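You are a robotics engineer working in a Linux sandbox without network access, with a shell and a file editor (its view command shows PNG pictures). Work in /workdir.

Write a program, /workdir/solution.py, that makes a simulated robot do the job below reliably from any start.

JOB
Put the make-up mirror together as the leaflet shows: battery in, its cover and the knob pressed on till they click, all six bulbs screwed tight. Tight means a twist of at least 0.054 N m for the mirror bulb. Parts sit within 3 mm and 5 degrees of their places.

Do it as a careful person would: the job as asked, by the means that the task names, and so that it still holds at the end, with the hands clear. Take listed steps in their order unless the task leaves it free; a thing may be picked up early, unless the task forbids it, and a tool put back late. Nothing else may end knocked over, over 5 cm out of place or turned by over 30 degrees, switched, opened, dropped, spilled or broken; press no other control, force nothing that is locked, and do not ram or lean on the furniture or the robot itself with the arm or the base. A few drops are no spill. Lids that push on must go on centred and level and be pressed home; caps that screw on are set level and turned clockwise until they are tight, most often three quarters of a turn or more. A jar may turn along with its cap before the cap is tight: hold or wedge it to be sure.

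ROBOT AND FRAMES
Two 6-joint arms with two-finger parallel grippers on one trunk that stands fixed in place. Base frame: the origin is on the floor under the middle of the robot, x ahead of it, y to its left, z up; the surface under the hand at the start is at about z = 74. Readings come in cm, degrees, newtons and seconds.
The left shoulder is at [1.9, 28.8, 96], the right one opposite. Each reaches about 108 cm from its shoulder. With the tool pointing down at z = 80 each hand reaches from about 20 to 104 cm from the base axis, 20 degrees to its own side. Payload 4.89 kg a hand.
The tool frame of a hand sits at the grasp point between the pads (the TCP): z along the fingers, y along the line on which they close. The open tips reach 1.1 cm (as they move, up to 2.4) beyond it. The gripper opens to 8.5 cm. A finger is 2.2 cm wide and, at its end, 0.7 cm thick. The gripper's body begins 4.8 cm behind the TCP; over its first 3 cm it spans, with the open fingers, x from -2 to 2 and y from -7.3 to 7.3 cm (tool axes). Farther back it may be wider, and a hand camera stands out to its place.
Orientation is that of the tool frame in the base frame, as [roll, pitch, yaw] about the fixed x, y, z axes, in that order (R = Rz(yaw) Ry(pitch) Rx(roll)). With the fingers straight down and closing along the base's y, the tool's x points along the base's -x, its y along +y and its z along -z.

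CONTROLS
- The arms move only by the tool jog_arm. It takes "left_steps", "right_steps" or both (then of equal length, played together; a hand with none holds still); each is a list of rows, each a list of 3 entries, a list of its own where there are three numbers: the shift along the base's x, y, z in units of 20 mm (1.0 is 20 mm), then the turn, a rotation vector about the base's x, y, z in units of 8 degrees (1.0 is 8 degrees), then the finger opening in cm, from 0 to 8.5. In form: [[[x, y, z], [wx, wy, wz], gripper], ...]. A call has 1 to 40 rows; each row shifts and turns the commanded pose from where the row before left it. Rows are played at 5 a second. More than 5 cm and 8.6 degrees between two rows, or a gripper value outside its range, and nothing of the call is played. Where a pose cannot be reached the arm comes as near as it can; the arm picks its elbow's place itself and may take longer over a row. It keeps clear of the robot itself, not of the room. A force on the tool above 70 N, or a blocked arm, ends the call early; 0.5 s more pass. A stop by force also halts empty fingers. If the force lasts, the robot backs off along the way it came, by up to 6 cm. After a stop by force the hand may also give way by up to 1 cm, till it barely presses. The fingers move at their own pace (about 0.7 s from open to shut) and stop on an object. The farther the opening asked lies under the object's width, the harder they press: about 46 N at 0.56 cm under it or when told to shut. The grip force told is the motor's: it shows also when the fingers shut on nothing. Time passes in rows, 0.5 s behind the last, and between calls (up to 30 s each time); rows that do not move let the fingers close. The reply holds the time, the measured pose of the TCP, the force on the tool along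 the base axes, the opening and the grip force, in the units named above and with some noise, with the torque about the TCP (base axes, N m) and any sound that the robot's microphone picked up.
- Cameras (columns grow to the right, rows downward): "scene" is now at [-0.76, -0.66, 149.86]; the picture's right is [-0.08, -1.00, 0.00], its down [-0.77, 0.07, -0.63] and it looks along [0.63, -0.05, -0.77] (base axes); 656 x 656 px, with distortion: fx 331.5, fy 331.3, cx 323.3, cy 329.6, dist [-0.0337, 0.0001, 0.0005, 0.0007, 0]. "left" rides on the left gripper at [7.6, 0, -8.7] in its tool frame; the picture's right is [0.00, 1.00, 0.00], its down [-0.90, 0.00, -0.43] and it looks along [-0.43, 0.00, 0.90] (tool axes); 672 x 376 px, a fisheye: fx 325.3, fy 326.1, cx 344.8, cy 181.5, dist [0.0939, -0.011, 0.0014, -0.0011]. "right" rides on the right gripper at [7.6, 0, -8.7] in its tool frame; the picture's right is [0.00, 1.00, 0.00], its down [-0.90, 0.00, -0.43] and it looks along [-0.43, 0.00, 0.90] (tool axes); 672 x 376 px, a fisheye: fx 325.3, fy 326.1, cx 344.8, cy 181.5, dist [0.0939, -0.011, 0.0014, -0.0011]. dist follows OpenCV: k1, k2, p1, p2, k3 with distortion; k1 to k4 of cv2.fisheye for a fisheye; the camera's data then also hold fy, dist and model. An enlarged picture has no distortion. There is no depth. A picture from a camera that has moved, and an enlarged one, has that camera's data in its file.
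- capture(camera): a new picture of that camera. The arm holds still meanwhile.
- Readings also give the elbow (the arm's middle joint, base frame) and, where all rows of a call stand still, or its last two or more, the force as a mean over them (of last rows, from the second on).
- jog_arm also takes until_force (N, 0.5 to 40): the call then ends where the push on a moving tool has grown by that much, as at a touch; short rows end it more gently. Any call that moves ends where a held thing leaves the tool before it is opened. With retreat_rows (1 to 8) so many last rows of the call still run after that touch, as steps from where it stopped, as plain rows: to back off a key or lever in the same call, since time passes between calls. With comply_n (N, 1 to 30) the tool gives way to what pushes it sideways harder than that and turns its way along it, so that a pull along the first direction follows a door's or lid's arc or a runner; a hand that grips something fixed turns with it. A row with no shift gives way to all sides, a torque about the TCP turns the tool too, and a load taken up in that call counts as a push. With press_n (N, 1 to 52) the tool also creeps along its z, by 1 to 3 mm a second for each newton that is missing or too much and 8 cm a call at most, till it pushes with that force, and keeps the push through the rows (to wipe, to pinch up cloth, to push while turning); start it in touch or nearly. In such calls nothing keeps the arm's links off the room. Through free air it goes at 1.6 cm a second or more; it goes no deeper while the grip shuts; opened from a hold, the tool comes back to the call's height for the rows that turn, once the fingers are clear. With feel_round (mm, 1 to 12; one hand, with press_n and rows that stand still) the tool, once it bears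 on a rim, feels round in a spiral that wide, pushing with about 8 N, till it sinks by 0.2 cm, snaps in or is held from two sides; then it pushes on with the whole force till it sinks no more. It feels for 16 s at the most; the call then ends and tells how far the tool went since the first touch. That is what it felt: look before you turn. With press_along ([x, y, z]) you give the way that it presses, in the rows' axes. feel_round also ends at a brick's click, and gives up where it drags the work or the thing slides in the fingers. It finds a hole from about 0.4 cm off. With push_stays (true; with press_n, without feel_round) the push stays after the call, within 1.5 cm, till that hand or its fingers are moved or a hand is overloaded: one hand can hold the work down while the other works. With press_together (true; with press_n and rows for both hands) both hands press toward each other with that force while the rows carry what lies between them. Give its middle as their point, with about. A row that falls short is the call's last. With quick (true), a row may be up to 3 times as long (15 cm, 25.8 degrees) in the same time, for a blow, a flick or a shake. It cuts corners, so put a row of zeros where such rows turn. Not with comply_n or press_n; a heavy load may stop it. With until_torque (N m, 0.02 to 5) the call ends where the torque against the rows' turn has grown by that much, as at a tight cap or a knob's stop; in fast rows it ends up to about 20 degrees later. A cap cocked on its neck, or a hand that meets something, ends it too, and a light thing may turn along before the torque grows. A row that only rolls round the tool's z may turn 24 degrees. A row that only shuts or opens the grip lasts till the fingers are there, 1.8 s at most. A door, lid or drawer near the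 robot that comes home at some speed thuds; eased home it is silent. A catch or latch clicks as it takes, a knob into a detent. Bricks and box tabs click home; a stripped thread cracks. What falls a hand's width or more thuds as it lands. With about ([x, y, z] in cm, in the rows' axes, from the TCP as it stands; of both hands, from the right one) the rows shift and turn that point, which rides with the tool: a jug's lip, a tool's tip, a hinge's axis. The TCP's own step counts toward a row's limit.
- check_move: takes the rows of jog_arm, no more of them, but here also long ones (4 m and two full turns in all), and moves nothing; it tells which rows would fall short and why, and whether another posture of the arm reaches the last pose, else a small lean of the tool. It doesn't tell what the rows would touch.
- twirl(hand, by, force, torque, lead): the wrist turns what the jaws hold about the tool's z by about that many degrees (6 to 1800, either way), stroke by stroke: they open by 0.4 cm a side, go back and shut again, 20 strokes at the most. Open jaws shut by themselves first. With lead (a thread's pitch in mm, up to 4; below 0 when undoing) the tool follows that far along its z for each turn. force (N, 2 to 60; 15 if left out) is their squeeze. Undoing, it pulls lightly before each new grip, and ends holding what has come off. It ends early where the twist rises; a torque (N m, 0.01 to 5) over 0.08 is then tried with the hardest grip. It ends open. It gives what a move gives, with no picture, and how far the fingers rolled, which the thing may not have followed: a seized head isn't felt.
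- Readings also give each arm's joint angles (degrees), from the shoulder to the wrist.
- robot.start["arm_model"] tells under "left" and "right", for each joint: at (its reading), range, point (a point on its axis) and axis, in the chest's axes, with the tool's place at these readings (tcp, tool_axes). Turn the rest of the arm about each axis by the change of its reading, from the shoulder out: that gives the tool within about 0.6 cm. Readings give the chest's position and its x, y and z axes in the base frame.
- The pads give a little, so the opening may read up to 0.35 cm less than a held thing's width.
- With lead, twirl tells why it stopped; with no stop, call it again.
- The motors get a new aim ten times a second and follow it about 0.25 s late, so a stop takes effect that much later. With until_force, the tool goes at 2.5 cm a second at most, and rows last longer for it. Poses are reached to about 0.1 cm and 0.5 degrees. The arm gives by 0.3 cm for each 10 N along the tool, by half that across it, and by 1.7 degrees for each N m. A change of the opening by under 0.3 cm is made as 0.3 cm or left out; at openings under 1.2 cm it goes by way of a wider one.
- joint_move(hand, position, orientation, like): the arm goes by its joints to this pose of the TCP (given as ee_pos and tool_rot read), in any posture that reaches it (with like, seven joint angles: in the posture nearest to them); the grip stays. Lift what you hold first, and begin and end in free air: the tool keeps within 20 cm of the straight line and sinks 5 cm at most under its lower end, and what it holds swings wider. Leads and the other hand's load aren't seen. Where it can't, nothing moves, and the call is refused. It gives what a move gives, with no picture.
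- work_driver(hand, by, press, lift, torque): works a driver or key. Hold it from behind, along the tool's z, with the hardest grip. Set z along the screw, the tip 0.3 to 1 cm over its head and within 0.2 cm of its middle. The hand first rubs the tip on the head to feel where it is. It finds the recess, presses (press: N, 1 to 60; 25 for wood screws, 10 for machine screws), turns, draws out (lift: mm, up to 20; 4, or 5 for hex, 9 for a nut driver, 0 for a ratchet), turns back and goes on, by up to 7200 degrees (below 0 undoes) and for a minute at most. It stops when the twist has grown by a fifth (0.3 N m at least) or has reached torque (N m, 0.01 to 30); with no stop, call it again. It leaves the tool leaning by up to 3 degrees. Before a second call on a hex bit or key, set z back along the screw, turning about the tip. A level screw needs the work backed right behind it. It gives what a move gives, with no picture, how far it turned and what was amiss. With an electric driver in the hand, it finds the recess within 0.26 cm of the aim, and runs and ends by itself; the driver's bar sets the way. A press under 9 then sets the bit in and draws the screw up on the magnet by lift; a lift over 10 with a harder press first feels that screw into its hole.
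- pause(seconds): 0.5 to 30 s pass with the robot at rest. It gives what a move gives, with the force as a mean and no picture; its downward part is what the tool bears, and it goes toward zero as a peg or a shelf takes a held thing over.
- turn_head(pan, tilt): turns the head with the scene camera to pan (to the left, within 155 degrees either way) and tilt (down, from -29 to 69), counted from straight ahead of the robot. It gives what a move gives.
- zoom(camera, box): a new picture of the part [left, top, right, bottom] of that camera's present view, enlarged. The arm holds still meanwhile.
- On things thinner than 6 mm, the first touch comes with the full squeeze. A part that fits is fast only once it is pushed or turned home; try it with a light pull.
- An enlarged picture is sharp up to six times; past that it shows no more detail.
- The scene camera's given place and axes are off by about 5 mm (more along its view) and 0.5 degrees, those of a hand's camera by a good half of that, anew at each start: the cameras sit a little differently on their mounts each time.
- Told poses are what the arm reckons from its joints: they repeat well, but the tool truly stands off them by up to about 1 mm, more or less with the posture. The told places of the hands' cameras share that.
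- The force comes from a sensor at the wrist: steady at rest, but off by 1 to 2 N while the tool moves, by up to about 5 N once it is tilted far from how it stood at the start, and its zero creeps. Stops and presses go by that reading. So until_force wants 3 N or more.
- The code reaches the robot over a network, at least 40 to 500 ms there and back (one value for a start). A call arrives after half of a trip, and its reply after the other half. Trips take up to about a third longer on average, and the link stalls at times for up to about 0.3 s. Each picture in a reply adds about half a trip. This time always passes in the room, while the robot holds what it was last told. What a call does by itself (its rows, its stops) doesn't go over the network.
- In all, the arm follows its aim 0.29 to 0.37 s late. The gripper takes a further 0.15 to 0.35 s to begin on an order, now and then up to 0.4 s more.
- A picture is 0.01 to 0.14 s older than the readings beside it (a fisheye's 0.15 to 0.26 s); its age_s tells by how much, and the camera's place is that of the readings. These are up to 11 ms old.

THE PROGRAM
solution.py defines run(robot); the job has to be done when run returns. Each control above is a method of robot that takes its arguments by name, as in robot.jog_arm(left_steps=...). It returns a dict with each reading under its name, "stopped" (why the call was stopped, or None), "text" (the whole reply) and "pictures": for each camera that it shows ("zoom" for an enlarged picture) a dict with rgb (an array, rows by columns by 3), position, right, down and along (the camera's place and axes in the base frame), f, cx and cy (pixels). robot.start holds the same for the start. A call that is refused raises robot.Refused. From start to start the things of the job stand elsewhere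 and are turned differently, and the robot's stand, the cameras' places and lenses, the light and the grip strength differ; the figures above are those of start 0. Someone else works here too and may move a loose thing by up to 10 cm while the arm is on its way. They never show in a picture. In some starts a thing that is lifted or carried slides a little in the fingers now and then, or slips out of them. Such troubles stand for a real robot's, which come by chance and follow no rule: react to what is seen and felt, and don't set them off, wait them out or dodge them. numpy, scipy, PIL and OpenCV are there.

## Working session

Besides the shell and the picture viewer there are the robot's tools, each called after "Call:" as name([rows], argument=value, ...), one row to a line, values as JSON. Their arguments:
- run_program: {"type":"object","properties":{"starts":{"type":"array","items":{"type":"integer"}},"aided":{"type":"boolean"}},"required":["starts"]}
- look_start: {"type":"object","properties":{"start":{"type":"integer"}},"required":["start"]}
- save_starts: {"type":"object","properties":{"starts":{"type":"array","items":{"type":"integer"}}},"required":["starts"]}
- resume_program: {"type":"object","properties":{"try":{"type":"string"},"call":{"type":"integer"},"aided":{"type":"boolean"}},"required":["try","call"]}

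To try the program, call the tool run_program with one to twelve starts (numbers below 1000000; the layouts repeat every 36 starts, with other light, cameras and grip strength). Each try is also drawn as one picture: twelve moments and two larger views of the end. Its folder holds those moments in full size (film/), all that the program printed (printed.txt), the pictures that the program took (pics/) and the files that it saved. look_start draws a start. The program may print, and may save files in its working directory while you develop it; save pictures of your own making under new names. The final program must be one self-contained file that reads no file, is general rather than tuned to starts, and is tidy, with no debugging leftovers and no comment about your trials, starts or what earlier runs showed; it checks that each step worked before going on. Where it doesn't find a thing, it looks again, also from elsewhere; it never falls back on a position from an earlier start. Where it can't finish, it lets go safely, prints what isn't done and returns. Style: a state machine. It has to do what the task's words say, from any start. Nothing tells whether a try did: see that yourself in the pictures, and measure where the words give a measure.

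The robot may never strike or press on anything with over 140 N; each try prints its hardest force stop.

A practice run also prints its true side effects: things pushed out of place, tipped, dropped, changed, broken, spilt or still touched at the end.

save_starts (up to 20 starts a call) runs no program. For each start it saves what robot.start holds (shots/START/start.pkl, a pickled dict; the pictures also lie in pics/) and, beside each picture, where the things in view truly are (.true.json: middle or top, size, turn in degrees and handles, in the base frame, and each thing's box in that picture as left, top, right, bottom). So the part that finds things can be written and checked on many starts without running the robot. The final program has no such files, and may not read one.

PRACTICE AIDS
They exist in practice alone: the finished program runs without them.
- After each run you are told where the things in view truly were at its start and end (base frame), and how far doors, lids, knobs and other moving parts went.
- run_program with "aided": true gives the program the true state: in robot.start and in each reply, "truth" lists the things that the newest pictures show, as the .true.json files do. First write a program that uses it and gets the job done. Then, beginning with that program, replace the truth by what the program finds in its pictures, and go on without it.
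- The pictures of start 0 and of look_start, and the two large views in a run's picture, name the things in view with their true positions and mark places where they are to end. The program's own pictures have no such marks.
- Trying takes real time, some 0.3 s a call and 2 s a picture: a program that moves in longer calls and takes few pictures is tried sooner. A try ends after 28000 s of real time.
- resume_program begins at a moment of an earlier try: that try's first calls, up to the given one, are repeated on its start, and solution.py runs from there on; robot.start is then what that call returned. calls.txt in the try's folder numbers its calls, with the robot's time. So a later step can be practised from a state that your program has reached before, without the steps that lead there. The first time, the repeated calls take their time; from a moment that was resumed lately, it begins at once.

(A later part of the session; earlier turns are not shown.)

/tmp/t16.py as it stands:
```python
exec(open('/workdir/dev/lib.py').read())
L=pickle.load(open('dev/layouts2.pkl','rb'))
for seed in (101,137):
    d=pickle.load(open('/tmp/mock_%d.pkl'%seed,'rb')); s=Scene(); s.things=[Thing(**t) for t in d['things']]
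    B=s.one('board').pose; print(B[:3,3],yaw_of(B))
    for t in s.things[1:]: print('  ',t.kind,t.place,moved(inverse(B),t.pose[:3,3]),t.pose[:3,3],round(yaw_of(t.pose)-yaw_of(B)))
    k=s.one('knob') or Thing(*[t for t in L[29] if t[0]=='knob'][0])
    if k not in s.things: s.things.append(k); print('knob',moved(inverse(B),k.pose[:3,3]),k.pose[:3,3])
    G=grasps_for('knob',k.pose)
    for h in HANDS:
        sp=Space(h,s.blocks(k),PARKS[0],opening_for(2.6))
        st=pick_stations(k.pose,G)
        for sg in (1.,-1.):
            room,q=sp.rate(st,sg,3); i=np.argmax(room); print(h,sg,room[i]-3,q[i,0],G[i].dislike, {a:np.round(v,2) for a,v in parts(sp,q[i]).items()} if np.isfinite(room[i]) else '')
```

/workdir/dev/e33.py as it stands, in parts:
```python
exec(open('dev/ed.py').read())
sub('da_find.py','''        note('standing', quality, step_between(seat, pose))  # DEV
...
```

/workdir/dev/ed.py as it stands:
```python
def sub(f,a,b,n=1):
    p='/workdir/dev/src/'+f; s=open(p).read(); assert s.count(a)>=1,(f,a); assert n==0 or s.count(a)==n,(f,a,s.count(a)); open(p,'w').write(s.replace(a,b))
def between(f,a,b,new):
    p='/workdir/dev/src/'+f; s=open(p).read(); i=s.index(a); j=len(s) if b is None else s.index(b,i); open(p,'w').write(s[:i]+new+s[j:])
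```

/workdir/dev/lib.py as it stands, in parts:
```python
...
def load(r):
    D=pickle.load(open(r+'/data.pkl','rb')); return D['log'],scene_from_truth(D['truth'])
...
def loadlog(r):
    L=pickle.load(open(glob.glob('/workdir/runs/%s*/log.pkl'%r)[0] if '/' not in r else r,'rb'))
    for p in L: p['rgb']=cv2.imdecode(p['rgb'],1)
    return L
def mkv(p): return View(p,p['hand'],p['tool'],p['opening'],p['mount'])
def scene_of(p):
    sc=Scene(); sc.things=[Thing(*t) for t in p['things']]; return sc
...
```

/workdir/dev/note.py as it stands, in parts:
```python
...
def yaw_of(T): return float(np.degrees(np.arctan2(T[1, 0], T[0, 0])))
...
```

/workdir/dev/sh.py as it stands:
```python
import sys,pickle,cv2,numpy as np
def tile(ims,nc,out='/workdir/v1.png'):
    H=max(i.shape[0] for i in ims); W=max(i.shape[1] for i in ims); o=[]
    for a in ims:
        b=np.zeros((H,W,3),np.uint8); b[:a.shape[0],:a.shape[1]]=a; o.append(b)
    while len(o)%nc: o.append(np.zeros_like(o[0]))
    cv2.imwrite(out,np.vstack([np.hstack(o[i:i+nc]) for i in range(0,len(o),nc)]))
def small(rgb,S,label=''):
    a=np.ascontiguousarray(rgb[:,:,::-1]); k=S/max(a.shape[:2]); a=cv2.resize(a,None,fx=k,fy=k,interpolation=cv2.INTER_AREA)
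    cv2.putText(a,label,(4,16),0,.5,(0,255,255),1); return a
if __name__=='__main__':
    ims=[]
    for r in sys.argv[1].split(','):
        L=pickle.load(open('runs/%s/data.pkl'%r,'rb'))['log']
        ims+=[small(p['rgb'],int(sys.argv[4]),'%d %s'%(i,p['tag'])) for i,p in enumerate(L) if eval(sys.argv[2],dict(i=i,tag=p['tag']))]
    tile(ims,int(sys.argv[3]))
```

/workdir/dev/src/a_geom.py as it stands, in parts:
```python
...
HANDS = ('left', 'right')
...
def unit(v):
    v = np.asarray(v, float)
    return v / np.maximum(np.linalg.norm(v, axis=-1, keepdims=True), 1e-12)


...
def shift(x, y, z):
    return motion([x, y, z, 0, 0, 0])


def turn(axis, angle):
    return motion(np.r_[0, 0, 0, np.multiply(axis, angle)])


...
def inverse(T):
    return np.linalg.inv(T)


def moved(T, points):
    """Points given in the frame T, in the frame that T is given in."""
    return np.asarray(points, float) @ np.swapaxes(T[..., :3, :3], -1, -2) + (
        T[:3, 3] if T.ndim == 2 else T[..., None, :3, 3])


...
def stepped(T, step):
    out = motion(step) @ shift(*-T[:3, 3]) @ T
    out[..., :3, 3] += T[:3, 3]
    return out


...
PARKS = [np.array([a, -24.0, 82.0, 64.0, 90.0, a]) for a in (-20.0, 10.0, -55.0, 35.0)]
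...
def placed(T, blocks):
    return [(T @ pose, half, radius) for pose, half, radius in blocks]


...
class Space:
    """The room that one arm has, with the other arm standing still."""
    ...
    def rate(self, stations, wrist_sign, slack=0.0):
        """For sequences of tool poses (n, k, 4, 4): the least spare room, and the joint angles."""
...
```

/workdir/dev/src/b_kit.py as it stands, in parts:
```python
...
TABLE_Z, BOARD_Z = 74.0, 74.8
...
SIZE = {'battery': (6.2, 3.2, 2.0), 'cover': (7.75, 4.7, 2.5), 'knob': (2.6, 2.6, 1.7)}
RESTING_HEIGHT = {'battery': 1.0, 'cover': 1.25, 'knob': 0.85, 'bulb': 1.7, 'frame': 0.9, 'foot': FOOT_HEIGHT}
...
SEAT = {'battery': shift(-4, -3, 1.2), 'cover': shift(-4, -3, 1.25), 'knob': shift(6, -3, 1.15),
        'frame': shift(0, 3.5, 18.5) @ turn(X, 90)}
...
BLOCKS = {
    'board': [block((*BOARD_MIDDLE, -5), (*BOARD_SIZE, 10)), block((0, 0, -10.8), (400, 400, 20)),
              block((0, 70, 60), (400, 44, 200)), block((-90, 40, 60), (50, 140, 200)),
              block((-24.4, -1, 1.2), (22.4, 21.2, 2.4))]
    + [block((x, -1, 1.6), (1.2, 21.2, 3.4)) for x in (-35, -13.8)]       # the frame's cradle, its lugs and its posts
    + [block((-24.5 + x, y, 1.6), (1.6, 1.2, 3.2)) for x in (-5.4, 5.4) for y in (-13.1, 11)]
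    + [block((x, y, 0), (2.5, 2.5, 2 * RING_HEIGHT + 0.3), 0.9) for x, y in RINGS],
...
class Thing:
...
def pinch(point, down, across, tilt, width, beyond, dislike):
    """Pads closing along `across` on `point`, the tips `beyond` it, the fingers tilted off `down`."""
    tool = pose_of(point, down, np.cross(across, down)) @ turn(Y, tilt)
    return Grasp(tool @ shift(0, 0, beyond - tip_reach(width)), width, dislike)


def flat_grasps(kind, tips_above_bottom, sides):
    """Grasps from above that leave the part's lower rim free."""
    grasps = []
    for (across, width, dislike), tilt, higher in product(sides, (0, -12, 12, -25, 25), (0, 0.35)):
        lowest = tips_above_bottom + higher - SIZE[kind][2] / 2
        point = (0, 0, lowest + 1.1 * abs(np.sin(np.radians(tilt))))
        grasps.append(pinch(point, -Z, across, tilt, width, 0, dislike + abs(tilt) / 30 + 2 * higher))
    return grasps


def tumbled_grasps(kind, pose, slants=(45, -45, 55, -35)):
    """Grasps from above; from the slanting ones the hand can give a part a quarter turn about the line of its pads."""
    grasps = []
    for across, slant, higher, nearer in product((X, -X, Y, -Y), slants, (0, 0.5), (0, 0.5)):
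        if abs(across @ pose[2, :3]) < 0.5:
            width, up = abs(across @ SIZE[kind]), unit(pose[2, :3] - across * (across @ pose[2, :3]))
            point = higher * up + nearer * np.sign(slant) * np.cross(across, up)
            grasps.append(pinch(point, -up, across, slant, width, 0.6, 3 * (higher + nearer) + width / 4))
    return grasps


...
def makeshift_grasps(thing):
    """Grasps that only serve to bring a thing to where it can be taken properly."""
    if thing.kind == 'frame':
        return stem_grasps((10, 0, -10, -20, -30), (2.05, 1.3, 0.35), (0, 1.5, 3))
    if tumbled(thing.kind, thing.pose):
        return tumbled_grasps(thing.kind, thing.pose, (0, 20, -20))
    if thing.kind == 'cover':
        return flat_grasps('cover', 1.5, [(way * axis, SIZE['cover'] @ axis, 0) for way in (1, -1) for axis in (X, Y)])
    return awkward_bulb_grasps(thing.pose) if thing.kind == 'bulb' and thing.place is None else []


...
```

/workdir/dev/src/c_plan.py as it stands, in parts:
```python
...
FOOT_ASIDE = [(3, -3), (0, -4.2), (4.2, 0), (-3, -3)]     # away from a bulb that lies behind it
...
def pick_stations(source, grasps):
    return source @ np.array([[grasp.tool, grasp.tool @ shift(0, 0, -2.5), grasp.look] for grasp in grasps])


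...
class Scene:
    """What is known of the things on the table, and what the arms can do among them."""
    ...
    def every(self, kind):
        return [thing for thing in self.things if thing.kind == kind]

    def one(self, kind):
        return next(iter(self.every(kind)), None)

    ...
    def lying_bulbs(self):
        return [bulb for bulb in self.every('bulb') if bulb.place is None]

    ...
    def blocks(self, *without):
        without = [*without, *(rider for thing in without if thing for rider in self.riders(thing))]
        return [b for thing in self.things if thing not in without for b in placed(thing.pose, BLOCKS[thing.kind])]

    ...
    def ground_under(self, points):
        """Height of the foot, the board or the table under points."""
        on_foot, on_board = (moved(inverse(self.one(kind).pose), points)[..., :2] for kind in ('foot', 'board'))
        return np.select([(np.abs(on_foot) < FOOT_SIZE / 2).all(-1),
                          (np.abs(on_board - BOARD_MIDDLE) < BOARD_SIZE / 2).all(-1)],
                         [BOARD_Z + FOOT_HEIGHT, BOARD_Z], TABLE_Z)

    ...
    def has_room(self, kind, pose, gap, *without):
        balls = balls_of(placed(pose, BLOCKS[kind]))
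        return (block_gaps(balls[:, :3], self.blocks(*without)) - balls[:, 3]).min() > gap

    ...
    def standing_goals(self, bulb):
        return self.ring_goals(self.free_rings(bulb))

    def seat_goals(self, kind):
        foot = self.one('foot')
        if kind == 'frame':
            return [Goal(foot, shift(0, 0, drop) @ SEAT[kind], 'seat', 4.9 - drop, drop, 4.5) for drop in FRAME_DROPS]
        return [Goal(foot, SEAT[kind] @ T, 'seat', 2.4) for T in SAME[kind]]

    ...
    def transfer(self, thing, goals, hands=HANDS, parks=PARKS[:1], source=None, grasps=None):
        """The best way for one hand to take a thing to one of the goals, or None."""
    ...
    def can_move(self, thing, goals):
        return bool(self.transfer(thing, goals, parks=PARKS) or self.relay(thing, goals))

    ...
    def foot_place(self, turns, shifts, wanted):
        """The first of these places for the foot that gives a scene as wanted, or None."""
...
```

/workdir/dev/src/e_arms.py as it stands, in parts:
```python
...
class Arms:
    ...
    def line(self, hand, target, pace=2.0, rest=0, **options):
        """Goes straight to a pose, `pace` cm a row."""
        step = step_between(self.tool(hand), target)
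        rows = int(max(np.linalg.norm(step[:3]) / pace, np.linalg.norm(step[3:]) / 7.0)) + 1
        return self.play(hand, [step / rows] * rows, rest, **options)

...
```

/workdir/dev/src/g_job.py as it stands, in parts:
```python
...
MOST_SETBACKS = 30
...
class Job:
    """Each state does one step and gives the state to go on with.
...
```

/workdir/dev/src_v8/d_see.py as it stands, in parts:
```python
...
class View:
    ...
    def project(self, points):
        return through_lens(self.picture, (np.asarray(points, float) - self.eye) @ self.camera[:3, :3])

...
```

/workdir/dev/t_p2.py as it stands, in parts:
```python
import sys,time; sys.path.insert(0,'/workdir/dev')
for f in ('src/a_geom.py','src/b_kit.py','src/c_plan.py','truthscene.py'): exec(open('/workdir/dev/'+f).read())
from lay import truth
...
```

```bash
cd /workdir && grep -v TEXT runs/034_start29/notes.txt | grep "knob" | cut -c1-170; python - <<'EOF'
exec(open('/workdir/dev/lib.py').read())
L=loadlog('034_start29')
out=[]
for i,p in enumerate(L):
    if ('recognise knob' in p['tag'] or 'again knob' in p['tag']) and len(out)<2:
        v=mkv(p); sc=scene_of(p); a=cv2.resize(p['rgb'][:,:,::-1],None,fx=1.3,fy=1.3); a=np.ascontiguousarray((255*(a/255.)**.7).astype(np.uint8))
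        for pose,half,r in placed(sc.one('board').pose,BLOCKS['board'])[4:11]:
            c=moved(pose,np.array(list(product(*[(-h,h) for h in half]))))
            u=v.project(c) if hasattr(v,'project') else v.pixels(c)
            u=u[0] if isinstance(u,tuple) else u
            for j in range(8):
                for k in (1,2,4):
                    if j&k==0: cv2.line(a,tuple((u[j]*1.3).astype(int).tolist()),tuple((u[j|k]*1.3).astype(int).tolist()),(0,0,255),1)
        out.append(cv2.resize(a,(640,640)))
cv2.imwrite('v1.png',np.hstack(out))
EOF
```

```text
57 c30 recognise knob 0.69 [39.99 37.26 75.65]@-0 |kno err [0.09 0.06 0.05] tilt 0/0 #9
173 c82 take knob right 2.83 1.53 1.00 -20.00 seat
189 c87 again knob 0.74 [-0.04 -0.02 -0.00 -0.00 0.00 0.00] |kno err [0.05 0.04 0.05] tilt 0/0 #24
196 c90 gripped knob 2.56 42.90 [0.90 -7.20 2.30]
202 c93 held knob 0.78 0.79 [0.08 0.03 0.01 0.01 0.00 -0.03] [0.04 0.03 0.07 0.01 -0.29 -0.03] |kno err [0.23 -0.07 -0.04] tilt 1/0 |kno err [0.29 -0.10 -0.08] tilt 1/0 #
217 c100 placed knob 0.82 [-0.03 -0.04 -0.03] [-0.03 -0.04 -0.03 0.19 0.30 0.34] |kno err [0.19 -0.01 -0.08] tilt 0/0 #27
```

View /workdir/v1.png

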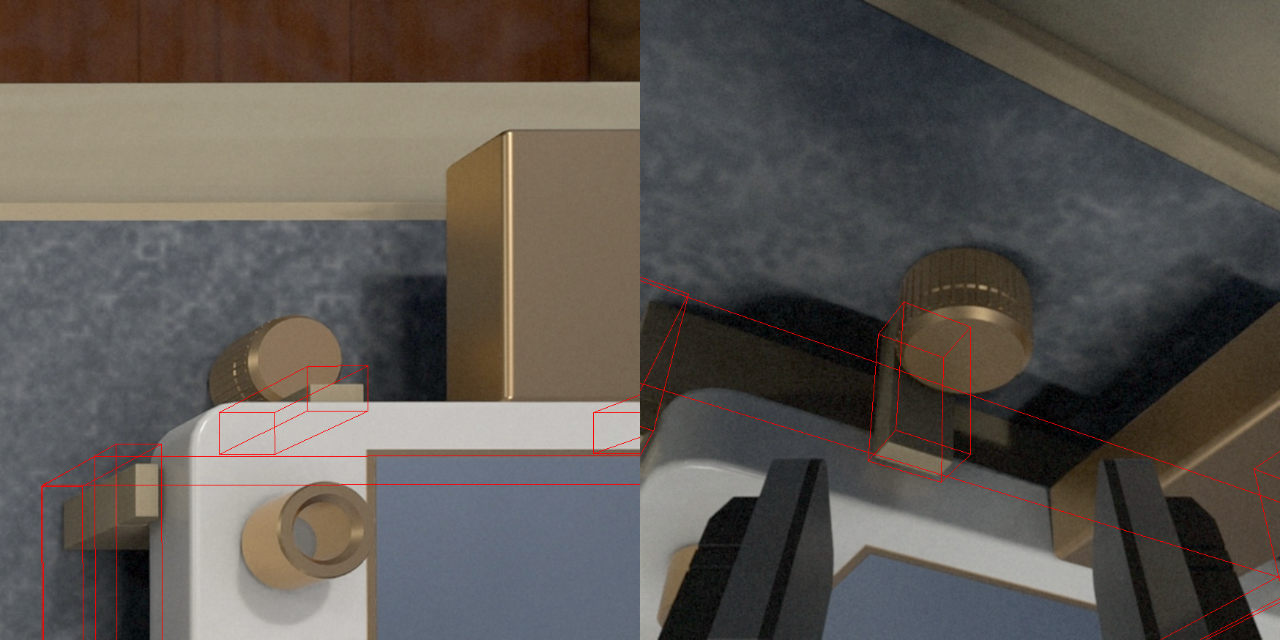

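```bash
cd /workdir && cat > /tmp/e7.py <<'EOF'
exec(open('dev/ed.py').read())
sub('b_kit.py','(1.6, 1.2, 3.2)) for x in (-5.4, 5.4) for y in (-13.1, 11)]','(1.6, 0.7, 3.2)) for x in (-5.4, 5.4) for y in (-12.9, 10.9)]')
EOF
python /tmp/e7.py; python /tmp/t16.py | grep "^left\|^right" | cut -c1-200
```

```text
left 1.0 -0.1365493893623353 [-11.97  10.12 155.5  177.05  93.69  17.66] 1.1 {'room': array([-0.14,  0.22,  2.62]), 'link': array([8, 8, 8]), 'robot': array([5.49, 5.5 , 5.5 ]), 'own52': array([3.07, 
left -1.0 0.045243358612060636 [  -7.39   14.63  132.69   -9.39  -99.35 -159.32] 1.5333333333333332 {'room': array([0.05, 0.84, 2.92]), 'link': array([8, 8, 8]), 'robot': array([5.52, 5.52, 5.53]), 'o
right 1.0 0.045243358612060636 [ 61.82  56.33  69.73 147.67 102.87  29.35] 1.5333333333333332 {'room': array([0.05, 0.84, 2.92]), 'link': array([8, 8, 8]), 'robot': array([5.4, 5.4, 5.4]), 'own52': ar
right -1.0 -inf [ 57.85    nan    nan    nan -90.   -32.15] 0.0 
left 1.0 -0.1365493893623353 [-11.97  10.12 155.5  177.05  93.69  17.66] 1.1 {'room': array([-0.14,  0.22,  2.62]), 'link': array([8, 8, 8]), 'robot': array([5.49, 5.5 , 5.5 ]), 'own52': array([3.07, 
left -1.0 0.045243358612060636 [  -7.39   14.63  132.69   -9.39  -99.35 -159.32] 1.5333333333333332 {'room': array([0.05, 0.84, 2.92]), 'link': array([8, 8, 8]), 'robot': array([5.52, 5.52, 5.53]), 'o
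right 1.0 0.045243358612060636 [ 61.82  56.33  69.73 147.67 102.87  29.35] 1.5333333333333332 {'room': array([0.05, 0.84, 2.92]), 'link': array([8, 8, 8]), 'robot': array([5.4, 5.4, 5.4]), 'own52': ar
right -1.0 -inf [ 57.85    nan    nan    nan -90.   -32.15] 0.0 
```

```bash
cd /workdir && cat > /tmp/t17.py <<'EOF'
exec(open('/workdir/dev/lib.py').read())
L=pickle.load(open('dev/layouts2.pkl','rb'))
s=Scene(); s.things=[Thing(*t) for t in L[29]]; k=s.one('knob'); k.pose=shift(*k.pose[:3,3])@turn(Z,yaw_of(s.one('board').pose))
res=[]
for hd,tilt,low,off in product(range(0,360,10),(0,-12,12,-25,25,-40,40),(.45,.8,1.0),(0,-.5,.5)):
    across=turn(Z,hd)[:3,0]; g=pinch(np.array((0,0,low-.85+1.1*abs(np.sin(np.radians(tilt)))))+off*np.cross(across,Z),-Z,across,tilt,2.6,0,0); res.append(((hd,tilt,low,off),g))
st=pick_stations(k.pose,[g for _,g in res])
for h in HANDS:
  for op in (3.7,3.3):
    sp=Space(h,s.blocks(k),PARKS[0],op); room=np.maximum(sp.rate(st,1.,1)[0],sp.rate(st,-1.,1)[0])-1
    print(h,op,[(res[i][0],round(room[i],2)) for i in np.argsort(-room)[:8]])
EOF
python /tmp/t17.py | sed 's/np.float64//g'
```

```text
left 3.7 [((30, 40, 1.0, 0.5), (0.42)), ((210, -40, 1.0, -0.5), (0.42)), ((220, -40, 0.45, -0.5), (0.36)), ((40, 40, 0.45, 0.5), (0.36)), ((210, -25, 1.0, -0.5), (0.35)), ((30, 25, 1.0, 0.5), (0.35)), ((30, 40, 0.8, 0.5), (0.32)), ((210, -40, 0.8, -0.5), (0.32))]
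left 3.3 [((210, -40, 1.0, -0.5), (0.54)), ((30, 40, 1.0, 0.5), (0.54)), ((30, 40, 0.8, 0.5), (0.45)), ((210, -40, 0.8, -0.5), (0.45)), ((210, -25, 1.0, -0.5), (0.41)), ((30, 25, 1.0, 0.5), (0.41)), ((30, 40, 0.45, 0.5), (0.34)), ((210, -40, 0.45, -0.5), (0.34))]
right 3.7 [((210, -25, 1.0, -0.5), (0.35)), ((30, 25, 1.0, 0.5), (0.35)), ((40, 25, 0.45, 0.5), (0.28)), ((220, -25, 0.45, -0.5), (0.28)), ((40, 25, 0.8, 0.5), (0.24)), ((220, -25, 0.8, -0.5), (0.24)), ((30, 12, 1.0, 0.5), (0.23)), ((210, -12, 1.0, -0.5), (0.23))]
right 3.3 [((210, -25, 1.0, -0.5), (0.41)), ((30, 25, 1.0, 0.5), (0.41)), ((30, 25, 0.8, 0.5), (0.26)), ((210, -25, 0.8, -0.5), (0.26)), ((30, 12, 1.0, 0.5), (0.24)), ((210, -12, 1.0, -0.5), (0.24)), ((220, -25, 1.0, -0.5), (0.2)), ((220, -25, 0.8, -0.5), (0.2))]
```

```bash
cd /workdir && cat > /tmp/t18.py <<'EOF'
exec(open('/workdir/dev/lib.py').read())
L=pickle.load(open('dev/layouts2.pkl','rb'))
rng=np.random.default_rng(int(sys.argv[1])); n={k:[0,0] for k in SIZE}
for it in range(int(sys.argv[2])):
    lay=it%36; s=Scene(); s.things=[Thing(*t) for t in L[lay]]; B=s.one('board').pose
    kind=list(SIZE)[it//36%3]; t=s.one(kind)
    if kind!='battery': b=s.one('battery'); b.place='seat'; b.pose=s.one('foot').pose@SEAT['battery']
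    if kind=='knob': b=s.one('cover'); b.place='seat'; b.pose=s.one('foot').pose@SEAT['cover']
    s.things=[x for x in s.things if x.kind!='bulb' and (x is t or x.kind not in SIZE or x.place)]
    while True:
        P=B@shift(rng.uniform(-30,33),rng.uniform(-19,11),RESTING_HEIGHT[kind])@turn(Z,rng.uniform(0,360))
        up=shift(0,0,.6)@P
        if s.has_room(kind,up,0,t) and not s.has_room(kind,shift(0,0,.9)@P,.7,t) and s.ground_under(P[:3,3])==BOARD_Z: break
    t.pose=P; ok=s.can_move(t,s.seat_goals(kind)); n[kind][0]+=1; n[kind][1]+=not ok
    if not ok: print(lay,kind,moved(inverse(B),P[:3,3])[:2],round(yaw_of(inverse(B)@P)),flush=True)
print(n)
EOF
export OMP_NUM_THREADS=1 OPENBLAS_NUM_THREADS=1; time python /tmp/t18.py 0 324 | tail -70 | column -c 200
```

```text
bash: column: command not found

real	0m40.394s
user	0m38.689s
sys	0m1.126s
```

```bash
cd /workdir && export OMP_NUM_THREADS=1 OPENBLAS_NUM_THREADS=1; python /tmp/t18.py 0 324 | paste - - - - > /tmp/before.txt; cat /tmp/before.txt
cat > /tmp/e8.py <<'EOF'
exec(open('dev/ed.py').read())
between('b_kit.py','def flat_grasps(','def tumbled_grasps','''def flat_grasps(kind, tips_above_bottom, sides, tilts=(0, -12, 12, -25, 25), aside=0.0):
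    """Grasps from above that leave the part's lower rim free; tilted ones lie `aside` of its middle."""
    grasps = []
    for (across, width, dislike), tilt, higher in product(sides, tilts, (0, 0.35)):
        lowest = tips_above_bottom + higher - SIZE[kind][2] / 2
        point = (lowest + 1.1 * abs(np.sin(np.radians(tilt)))) * Z + aside * np.sign(tilt) * np.cross(across, Z)
        grasps.append(pinch(point, -Z, across, tilt, width, 0, dislike + abs(tilt) / 30 + 2 * higher + abs(aside)))
    return grasps


''')
sub('b_kit.py','''    if thing.kind == 'cover':
        return flat_grasps('cover', 1.5, [(way * axis, SIZE['cover'] @ axis, 0) for way in (1, -1) for axis in (X, Y)])
''','''    if thing.kind in SIZE:
        length, width, height = SIZE[thing.kind]
        sides = [(turn(Z, angle)[:3, 0], width if angle % 180 else length, 0)
                 for angle in range(0, 360, 10 if thing.kind == 'knob' else 90)]
        return (flat_grasps(thing.kind, height - 1.05, sides)
                + flat_grasps(thing.kind, height - 1.05, sides, (-40, -25, -10, 10, 25, 40), 0.2 * width))
''')
EOF
python /tmp/e8.py; python /tmp/t18.py 0 324 | paste - - - -
```

```text
28 cover [-18.77 -17.45] -100	14 knob [-28.91 -15.3 ] 165	35 knob [-15.64 -13.48] -116	32 battery [-19.54 -17.04] 70
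4 knob [-16.31 -13.51] -25	13 knob [-11.57   2.91] 177	24 battery [-19.25 -16.08] -91	18 knob [-11.6   10.95] -168
19 knob [-19.41 -14.9 ] -81	{'battery': [108, 2], 'cover': [108, 1], 'knob': [108, 6]}		
28 cover [-18.77 -17.45] -100	24 battery [-19.25 -16.08] -91	{'battery': [108, 1], 'cover': [108, 1], 'knob': [108, 0]}	
```

```bash
cd /workdir && rm -rf dev/src_v9 && cp -r dev/src dev/src_v9; export OMP_NUM_THREADS=1 OPENBLAS_NUM_THREADS=1
(python dev/mock.py 0.15 "[101,137]+list(range(144,216,2))" > /tmp/m0.txt 2>&1 &) ; (python dev/mock.py 0.15 "range(145,216,2)" > /tmp/m1.txt 2>&1 &); sleep 575; cat /tmp/m0.txt /tmp/m1.txt | grep -c ^OK; cat /tmp/m0.txt /tmp/m1.txt | grep -v "lies differently from what\|^OK" | cut -c1-220
```

```text
31
FAIL 147 3 cpu 61 moves 16 foot [ 0. -0.  0.]
       stand_bulbs: the bulb was moved (mock) to [21.25 -9.31  1.7 ]
       screw_bulbs: the bulb cannot be reached
       Not done: bulb 6
FAIL 171 27 cpu 22 moves 4 foot [-0.  0.  0.]
       press_knob: the knob was moved (mock) to [-22.81 -15.5    0.85]
       press_knob: the knob cannot be reached
       Not done: knob, frame, bulb 1, bulb 2, bulb 3, bulb 4, bulb 5, bulb 6
```

```bash
cd /workdir && cat dev/src/da_find.py; sleep 500
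```

```text
# ---------------------------------------------------------------- finding things

COUNT = {'cover': 1, 'battery': 1, 'bulb': 6, 'knob': 1}
GOOD_FIT = 0.45
TOP_EDGES = {'foot': [rectangle((0, 0, 0), FOOT_SIZE, 2.25)],
             'frame': [rectangle((0, 0, 0.9), (20, 23), 1.2), rectangle((0, 0, 0.9), (11.2, 20.4))]}
KIT_OUTLINE = [Marking(rectangle((*BOARD_MIDDLE, 0), BOARD_SIZE - 1.0))] + [
    Marking(moved(pose, edge)) for kind, pose in (('foot', FOOT_ON_BOARD), ('frame', FRAME_IN_CRADLE))
    for edge in TOP_EDGES[kind]]
HEADINGS = [turn(Z, yaw) for yaw in range(0, 180, 12)]
USUAL_WAYS = {'bulb': [shift(0, 0, RESTING_HEIGHT['bulb']) @ turn(Z, yaw) @ turn(X, tilt)
                       for yaw in range(0, 360, 15) for tilt in (70, 90)],
              'knob': [lying('knob', np.eye(4))],
              **{kind: [lying(kind, T) for T in HEADINGS] for kind in ('battery', 'cover')}}
ODD_WAYS = {kind: [lying(kind, T @ turn(*way)) for T in HEADINGS for way in ways] for kind, ways in (
    ('knob', [(X, 90), (X, 180)]), ('battery', [(X, 90), (X, 25), (X, -25)]),
    ('cover', [(X, angle) for angle in (25, -25, 90, 160, -160)] + [(Y, angle) for angle in (20, -20, 90)]))}


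def find_level(views, shape, poses, tries=5, spacing=6.5):
    """The best fit of a flat shape near any of many poses, and its quality."""
    ends = np.vstack([piece.ends for piece in shape])
    cuts = (np.linalg.norm(ends[:, 1] - ends[:, 0], axis=1) / spacing).astype(int)
    points = np.array([a + (b - a) * (k + 0.5) / n for (a, b), n in zip(ends, cuts) for k in range(n)])
    tangents = np.repeat(unit(ends[:, 1] - ends[:, 0]), cuts, 0)
    scores = []
    for part in np.array_split(poses, len(poses) // 2000 + 1):
        total, seen = 0, 0
        for view in views:
            pixels = view.project(moved(part, points))
            normals = unit(view.project(moved(part, points + 0.1 * tangents)) - pixels)[..., ::-1] * (1, -1)
            total = total + along_edges(view, pixels, normals, 6).sum(1)
            seen = seen + view.holds(pixels).sum(1)
        scores.append(total / (seen + 0.4 * len(points)))
    scores, fits = np.concatenate(scores), []
    for _ in range(tries):
        guess = poses[scores.argmax()]
        fits.append(fit(views, shape, guess, (2, 2, 0, 0, 0, 3)))
        scores[np.abs(step_between(guess, poses)).max(1) < 8] = -1
    return best_of(fits)


def find_board(views):
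    spots = motion([(x, y, BOARD_Z, 0, 0, 0) for x in np.arange(30, 105, 2.5) for y in np.arange(-70, 80, 2.5)])
    return find_level(views, KIT_OUTLINE, np.concatenate([spots @ turn(Z, yaw) for yaw in range(-180, 1, 5)]))


def find_leaflet(views, board):
    card = [Marking(moved(LEAFLET_FACE, rectangle((0, 14.85, 0), (42.3, 29.7))))]
    spots = motion([(x, y, TABLE_Z - BOARD_Z, 0, 0, yaw)
                    for x in range(-24, 20, 2) for y in np.arange(21, 32, 1.5) for yaw in range(-9, 10, 3)])
    return find_level(views, card, board @ spots, 3)


def find_standing(view, scene):
    """The pose of the frame if the view shows it standing in the foot, else None."""
    frame = scene.one('frame')
    seat, blockers = frame.pose if frame.place else scene.one('foot').pose @ SEAT['frame'], scene.blockers(frame)
    pose, quality = fit([view], SHAPE['frame'], seat, (0.4, 0, 0.4, 1, 2, 0.5), blockers, seat @ shift(0, -16, 0))
    in_view = view.sees(moved(pose, [(x, y, SOCKET_MOUTH) for x, y in SOCKETS])).sum()
    note('standing', quality, in_view, step_between(seat, pose), view=view, items=[('frame', pose)])  # DEV
    return pose if quality > GOOD_FIT and in_view >= 2 else None    # the foot's post alone looks like the stem


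def find_moved(view, scene, thing, spot):
    """The foot or the lying frame, anywhere near a spot of the board, and the quality of the fit."""
    heights = [RESTING_HEIGHT[thing.kind]] + [FRAME_IN_CRADLE[2, 3], 5.7] * (thing.kind == 'frame')
    blockers = scene.blockers(thing)
    outline, guesses = [Marking(edge) for edge in TOP_EDGES[thing.kind]], []
    for height in heights:
        spots = scene.one('board').pose @ motion([(spot[0] + x, spot[1] + y, height, 0, 0, 0)
                                                  for x, y in product(np.arange(-15, 15.1, 1.0), repeat=2)])
        level, _ = find_level([view], outline, np.concatenate([spots @ turn(Z, a) for a in range(0, 180, 5)]), 4, 2.2)
        guesses += [level, level @ turn(Z, 180)]
    pose, quality = fit_large(view, thing.kind, guesses, blockers)
    if thing.kind == 'frame':       # only the stem tells which way round it lies
        pose, stem = best_of((T, showing(view, STEM, T, blockers)) for T in (pose, pose @ turn(Z, 180)))
        note('stem', stem)  # DEV
        quality *= stem > 0.25
    return pose, quality


def fit_large(view, kind, guesses, blockers):
    """Fits the foot or the lying frame; height and tilt stay as guessed unless the picture speaks against that."""
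    level, tilted = (best_of(fit([view], SHAPE[kind], guess, doubt, blockers) for guess in guesses)
                     for doubt in ((0.5, 0.5, 0, 0, 0, 1.5), (0.6, 0.6, 0.6, 3, 3, 2)))
    if tilted[1] < level[1] + 0.04 and level[1] > GOOD_FIT + 0.1:
        return level
    for doubt in ((0.8, 0.8, 1.2, 7, 7, 2), (0.4, 0.4, 0.5, 2, 2, 1)):
        tilted = best_of([tilted, fit([view], SHAPE[kind], tilted[0], doubt, blockers)])
    return tilted if tilted[1] > level[1] + 0.04 else level


def likeness(view, kind, points):
    """How much the picture looks like a part of this kind at each point: by its tint, or by being round."""
    centres = view.project(points)[:, None]
    colours = np.log(cv2.GaussianBlur(view.rgb, (0, 0), 1.0) + 6)
    if kind in ('battery', 'cover'):
        red, green, blue = sample(colours, centres)[:, 0].T
        pink = red - 1.55 * green + 0.55 * blue
        pink -= np.median(pink)
        if kind == 'battery':
            return np.clip(pink / -0.35, 0, 1)
        return np.clip(pink / 0.15, 0, 1) * (green > np.median(green) - 0.4) * (pink < 0.5)
    sight = unit(points - view.eye)
    across = unit(np.cross(sight, X))
    spokes = circle((0, 0, 0), 1, 20)[:, :2] @ np.stack([across, np.cross(sight, across)], 1)
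    radius = 1.8 if kind == 'bulb' else 1.4
    rim = view.project(points[:, None] + radius * spokes)
    inside = np.concatenate([centres, view.project(points[:, None] + 0.5 * radius * spokes[:, ::3])], 1)
    patchy = np.ptp(sample(colours, inside)[..., 1], axis=1)
    return along_edges(view, rim, unit(rim - centres), 2.0).mean(1) * np.clip(1.4 - 0.8 * patchy, 0.4, 1)


def likely_spots(view, scene, kind, fallen):
    """Points where the view may show a part of this kind that is not known yet, the likeliest first."""
    board = scene.one('board')
    xs, ys = np.arange(-55, 60, 0.4), np.arange(-24.5, 42, 0.4)
    spots = np.stack([*np.meshgrid(xs, ys), np.zeros((len(ys), len(xs)))], -1).reshape(-1, 3)
    points = moved(board.pose, spots)
    ground = scene.ground_under(points)
    points[:, 2] = ground + RESTING_HEIGHT[kind]
    clear = (view.eye[2] - points[:, 2] > 0.66 * np.linalg.norm(view.eye - points, axis=1)) & (
        block_gaps(points, scene.blocks(*scene.supports(kind))) > 0.4) & ((ground <= BOARD_Z) | fallen)
    sunk = (ground > BOARD_Z) * (kind in SEAT) * RESTING_HEIGHT[kind]       # in its seat only its top shows
    clear[clear] = view.sees((points + sunk[:, None] * Z)[clear], scene.blockers(board))
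    if kind == 'knob':
        clear &= np.linalg.norm(spots[:, None, :2] - RINGS, axis=2).min(1) > 1.8
    score = np.zeros(len(spots))
    if clear.any():
        score[clear] = np.concatenate([likeness(view, kind, part) for part in np.array_split(points[clear], 2)])
    score = cv2.GaussianBlur(score.reshape(len(ys), -1), (0, 0), 3 if kind in ('battery', 'cover') else 0.5).ravel()
    while score.max() > 0.33:
        best = points[score.argmax()]
        score[np.linalg.norm(points - best, axis=1) < 2.6] = 0
        if block_gaps(best, scene.blocks(*scene.supports(kind))) > 0.4:
            yield best


def likely_poses(view, kind, point, ways):
    """The three poses near the point that suit the picture best, for these ways of lying over the ground."""
    nudges = motion([(x, y, 0, 0, 0, 0) for x, y in product(np.linspace(-0.9, 0.9, 9), repeat=2)])
    ranked = []
    for way in ways:
        guess = on_sight_line(view, point, point[2] - RESTING_HEIGHT[kind] + way[2, 3], way)
        line = Outline(view, SHAPE[kind], guess, (), 80)
        score = line.agreement(nudges @ guess, 0.15) / (len(line.points) + 10)
        ranked.append((score.max(), nudges[score.argmax()] @ guess))
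    return [guess for _, guess in sorted(ranked, key=lambda found: -found[0])[:3]]


def on_sight_line(view, point, height, way):
    """The pose, turned that way, that shows where the point does but lies at another height."""
    pose, sight = way.copy(), point - view.eye
    pose[:3, 3] = view.eye + sight * (height - view.eye[2]) / sight[2]
    return pose


def recognise(view, scene, kind, point, fallen):
    """The part of this kind that the view shows near the point, or None; one that has `fallen` may lie any way."""
    blockers = scene.blockers()
    for index in range(len(RINGS)) if kind == 'bulb' else ():
        standing = scene.ring_pose(index)
        if np.linalg.norm(np.cross(standing[:3, 3] - point, unit(point - view.eye))) < 1.0:
            pose, quality = fit([view], SHAPE[kind], standing, (0.15, 0.15, 0.05, 1, 1, 0), blockers)
            if quality > 0.55 and distance(pose, standing) < 0.45:
                return Thing(kind, standing, ('ring', index))
    pose, quality = fit_loose(view, scene, kind, likely_poses(view, kind, point, USUAL_WAYS[kind]), blockers)
    if fallen and kind in SIZE and quality < 0.75 and view.sees(circle(point, 0.6 * SIZE[kind][0])).all():
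        odd, odd_quality = fit_loose(view, scene, kind, likely_poses(view, kind, point, ODD_WAYS[kind]), blockers)
        if odd_quality > max(quality, GOOD_FIT) + 0.05:
            pose, quality = odd, odd_quality
    note('recognise', kind, round(quality, 2), pose, view=view, items=[(kind, pose)])  # DEV
    needed = GOOD_FIT + 0.15 * (scene.ground_under(pose[:3, 3]) > BOARD_Z)      # the foot has edges of its own
    good = quality > needed and scene.has_room(kind, pose, -0.9, *scene.supports(kind))
    return Thing(kind, pose) if good else None


def fit_loose(view, scene, kind, guesses, blockers):
    """The best fit of a loose part from any of the guesses, and its quality."""
    if kind != 'bulb':
        return best_of(fit_flat(view, scene, kind, guess, blockers) for guess in guesses)

    def fit_bulb(guess):
        pose, quality = fit([view], SHAPE[kind], guess, (0.3, 0.3, 0.3, 8, 8, 8), blockers)
        neck_seen = view.sees(moved(pose, [(0, 0, -2.3), (0, 0, -3.5)]), [*blockers, (pose, SHAPE[kind][:1])])
        return pose, quality - 0.1 * (abs(pose[2, 2]) > 0.6) - 0.08 * (not neck_seen.any())

    pose, quality = best_of(fit_bulb(guess) for guess in guesses)
    # The globe alone makes a fair fit, whichever way the thread points.
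    headings = range(0, 360, 24) if 0.3 < quality < 0.64 else ()
    return best_of([(pose, quality)] + [fit_bulb(shift(*pose[:3, 3]) @ turn(Z, a) @ turn(X, 83)) for a in headings])


def fit_flat(view, scene, kind, guess, blockers):
    """Fits battery, cover or knob; one that seems to lie with a face on the ground is taken to do so exactly."""
    tilt, spin = (10, 0) if kind == 'knob' and abs(guess[2, 2]) > 0.5 else (5, 5)
    pose, quality = fit([view], SHAPE[kind], guess, (0.3, 0.3, 0.3, tilt, tilt, spin), blockers)

    def levelled(T):
        up = max(np.vstack([T[:3, :3].T, -T[:3, :3].T]), key=lambda axis: axis[2])
        way = turn(unit(np.cross(up, Z)), angle_between(up, Z)) @ shift(*-T[:3, 3]) @ T
        level = on_sight_line(view, T[:3, 3], scene.ground_under(T[:3, 3]) + lying(kind, way)[2, 3], way)
        return fit([view], SHAPE[kind], level, (0.15, 0.15, 0, 0, 0, spin / 2), blockers)

    level, level_quality = best_of(levelled(T) for T in (guess, pose))
    if level_quality > quality - 0.04:
        pose, quality = level, level_quality
    elif pose[2, 3] < level[2, 3] - 0.25:       # it cannot lie below the ground
        pose = on_sight_line(view, pose[:3, 3], level[2, 3] - 0.1, pose)
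    return right_way_up(view, kind, pose, blockers), quality


def right_way_up(view, kind, pose, blockers):
    """The pose, turned over if the picture shows the part's hollow side where it should not, or the reverse."""
    if kind not in HOLLOW or abs(pose[2, 2]) < 0.5:
        return pose
    upturned = pose if pose[2, 2] < 0 else pose @ turn(X, 180)
    hollow = showing(view, HOLLOW[kind], upturned, blockers)
    return upturned if hollow > (0.35 if pose[2, 2] > 0 else 0.2) else upturned @ turn(X, 180)
```

```bash
cd /workdir; cat /tmp/m0.txt /tmp/m1.txt | grep -c ^OK; cat /tmp/m0.txt /tmp/m1.txt | grep -v "lies differently from what\|^OK" | cut -c1-220; cat > /tmp/t19.py <<'EOF'
exec(open('/workdir/dev/lib.py').read())
d=pickle.load(open('/tmp/mock_%s.pkl'%sys.argv[1],'rb')); s=Scene(); s.things=[Thing(**t) for t in d['things']]
B=s.one('board').pose; print(B[:3,3],yaw_of(B),d['q'])
for t in s.things[1:]: print('  ',t.kind,t.place,moved(inverse(B),t.pose[:3,3]),t.pose[:3,3],B[:3,:3].T@t.pose[:3,2])
EOF
python /tmp/t19.py 147; python - <<'EOF'
exec(open('/workdir/dev/lib.py').read())
L=pickle.load(open('dev/layouts2.pkl','rb')); s=Scene(); s.things=[Thing(*t) for t in L[3]]; B=s.one('board').pose
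for t in s.every('bulb'): print('  ',t.kind,t.place,moved(inverse(B),t.pose[:3,3]),t.pose[:3,3],B[:3,:3].T@t.pose[:3,2])
EOF
```

```text
59
FAIL 147 3 cpu 61 moves 16 foot [ 0. -0.  0.]
       stand_bulbs: the bulb was moved (mock) to [21.25 -9.31  1.7 ]
       screw_bulbs: the bulb cannot be reached
       Not done: bulb 6
FAIL 171 27 cpu 22 moves 4 foot [-0.  0.  0.]
       press_knob: the knob was moved (mock) to [-22.81 -15.5    0.85]
       press_knob: the knob cannot be reached
       Not done: knob, frame, bulb 1, bulb 2, bulb 3, bulb 4, bulb 5, bulb 6
[83.11 20.23 74.8 ] -134.74098247612667 {'left': array([-20.02, -24.02,  82.03,  63.99,  89.92, -20.01]), 'right': array([-19.95, -24.01,  82.03,  64.  ,  89.97, -19.97])}
   foot None [0.02 0.04 1.6 ] [83.12 20.18 76.4 ] [0. 0. 1.]
   frame seat [ 0.12  2.61 20.09] [84.88 18.3  94.89] [-0.   -1.   -0.04]
   leaflet None [-0.8  25.22 -0.8 ] [101.59   3.04  74.  ] [0. 0. 1.]
   bulb ('socket', 4) [-7.47 -2.24 27.71] [ 86.77  27.1  102.51] [-0.   -1.   -0.04]
   bulb ('socket', 1) [ 7.71 -1.63 12.1 ] [76.52 15.9  86.9 ] [-0.   -1.   -0.04]
   bulb ('socket', 2) [-7.48 -1.93 19.92] [87.   26.9  94.72] [-0.   -1.   -0.04]
   bulb ('socket', 0) [-7.49 -1.62 12.13] [87.23 26.69 86.93] [-0.   -1.   -0.04]
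   knob seat [ 6.03 -2.96  2.75] [76.77 18.03 77.55] [0. 0. 1.]
   cover seat [-3.97 -2.97  2.85] [83.8  25.14 77.65] [0. 0. 1.]
   battery seat [-3.97 -2.97  2.8 ] [83.8  25.14 77.6 ] [0. 0. 1.]
   bulb ('socket', 3) [ 7.72 -1.94 19.89] [76.3  16.11 94.69] [-0.   -1.   -0.04]
   bulb None [30.93 -8.05  1.73] [55.62  3.92 76.53] [-1.   -0.08  0.04]
   bulb None [16.66 -6.18  1.69] [66.99 12.74 76.49] [ 0.48 -0.87 -0.11]
   bulb None [36.72 -1.44  0.88] [56.24 -4.85 75.68] [ 0.88  0.47 -0.03]
   bulb None [-9.31 10.1   1.7 ] [96.84 19.73 76.5 ] [-0.58  0.81 -0.01]
   bulb None [ 24.25 -12.35   1.7 ] [57.26 11.69 76.5 ] [0.17 0.93 0.32]
   bulb None [22.06 24.99  0.78] [ 85.33 -13.03  75.58] [-1.   -0.06  0.  ]
```

```bash
cd /workdir && cat > /tmp/t20.py <<'EOF'
exec(open('/workdir/dev/lib.py').read())
L=pickle.load(open('dev/layouts2.pkl','rb')); rng=np.random.default_rng(0); bad=[]
for lay in eval(sys.argv[1]):
  for bi in range(6):
    res=''
    for it in range(8):
        s=Scene(); s.things=[Thing(k,p.copy(),pl) for k,p,pl in L[lay]]; B=s.one('board').pose
        for k in SIZE: t=s.one(k); t.place='seat'; t.pose=s.one('foot').pose@SEAT[k]
        b=s.every('bulb')[bi]; s.things=[t for t in s.things if t.kind!='bulb' or t is b]
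        if b.place: break
        lf=s.one('leaflet'); lf.pose=stepped(lf.pose,np.r_[rng.normal(0,.3,2),0,0,0,rng.normal(0,.7)])
        P=stepped(b.pose,np.r_[unit(np.cross(b.pose[:3,2],Z))*rng.normal(0,.5)+rng.normal(0,.1,3)*(1,1,.7),0,0,rng.normal(0,5)])
        if s.has_room('bulb',shift(0,0,.35)@P,0,b): b.pose=P
        if s.transfer(b,s.standing_goals(b)): r='.'
        elif s.can_move(b,s.standing_goals(b)): r='r'
        elif s.foot_place([0],FOOT_ASIDE,Scene.frees_a_bulb): r='F'
        else: r='X'; bad.append([t.__dict__ for t in s.things])
        res+=r
        if res=='...': break
    if set(res)-{'.','r'}: print(lay,bi,res,moved(inverse(B),b.pose[:3,3]),b.pose[:3,3],B[:3,:3].T@b.pose[:3,2],flush=True)
pickle.dump(bad,open('/tmp/bad_%s.pkl'%sys.argv[2],'wb'))
EOF
export OMP_NUM_THREADS=1 OPENBLAS_NUM_THREADS=1; time (python /tmp/t20.py "range(0,36,2)" 0 & python /tmp/t20.py "range(1,36,2)" 1; wait);  cat /tmp/m0.txt /tmp/m1.txt | grep -c ^OK; cat /tmp/m0.txt /tmp/m1.txt | grep -v "lies differently from what\|^OK" | cut -c1-220
```

```text
Still running in the background as job /tmp/bash_jobs.1000/460f75ae45a4 (pid 17799).
```

```bash
cd /workdir; J=/tmp/bash_jobs.1000/460f75ae45a4; cat $J/rc 2>/dev/null; cat $J/stdout; cat $J/stderr | tail -5; ps aux | grep -c "t20\|mock.py"
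```

```text
0
72
FAIL 147 3 cpu 61 moves 16 foot [ 0. -0.  0.]
       stand_bulbs: the bulb was moved (mock) to [21.25 -9.31  1.7 ]
       screw_bulbs: the bulb cannot be reached
       Not done: bulb 6
FAIL 171 27 cpu 22 moves 4 foot [-0.  0.  0.]
       press_knob: the knob was moved (mock) to [-22.81 -15.5    0.85]
       press_knob: the knob cannot be reached
       Not done: knob, frame, bulb 1, bulb 2, bulb 3, bulb 4, bulb 5, bulb 6

real	11m41.676s
user	13m36.138s
sys	0m38.784s
1
```

```bash
cd /workdir && cat > /tmp/t21.py <<'EOF'
import sys; sys.argv=sys.argv[:1]+sys.argv[1:]
src=open('/workdir/dev/mock.py').read().split("if __name__")[0]; exec(src)
seed=int(sys.argv[1]); MOST_SETBACKS=5
orig=Job.place_foot
def pf(s):
    global snap; snap=deepcopy(s.scene); return orig(s)
Job.place_foot=pf
job,w,t=one(seed%36,seed,.15); B=w.scene.one('board').pose
print(w.log[:8])
for b in snap.lying_bulbs(): print(moved(inverse(B),b.pose[:3,3]),b.pose[:3,3],B[:3,:3].T@b.pose[:3,2])
pickle.dump([{k:v for k,v in t.__dict__.items() if k!='rolled'} for t in snap.things],open('/tmp/snap.pkl','wb'))
EOF
export OMP_NUM_THREADS=1 OPENBLAS_NUM_THREADS=1; python /tmp/t21.py 147
```

```text
['stand_bulbs: the bulb was moved (mock) to [21.25 -9.31  1.7 ]', 'screw_bulbs: the bulb cannot be reached', 'screw_bulbs: the bulb cannot be reached', 'screw_bulbs: the bulb cannot be reached', 'screw_bulbs: the bulb cannot be reached', 'Not done: bulb 6']
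[21.98 24.97  0.78] [ 85.38 -12.96  75.58] [-0.99 -0.17  0.  ]
```

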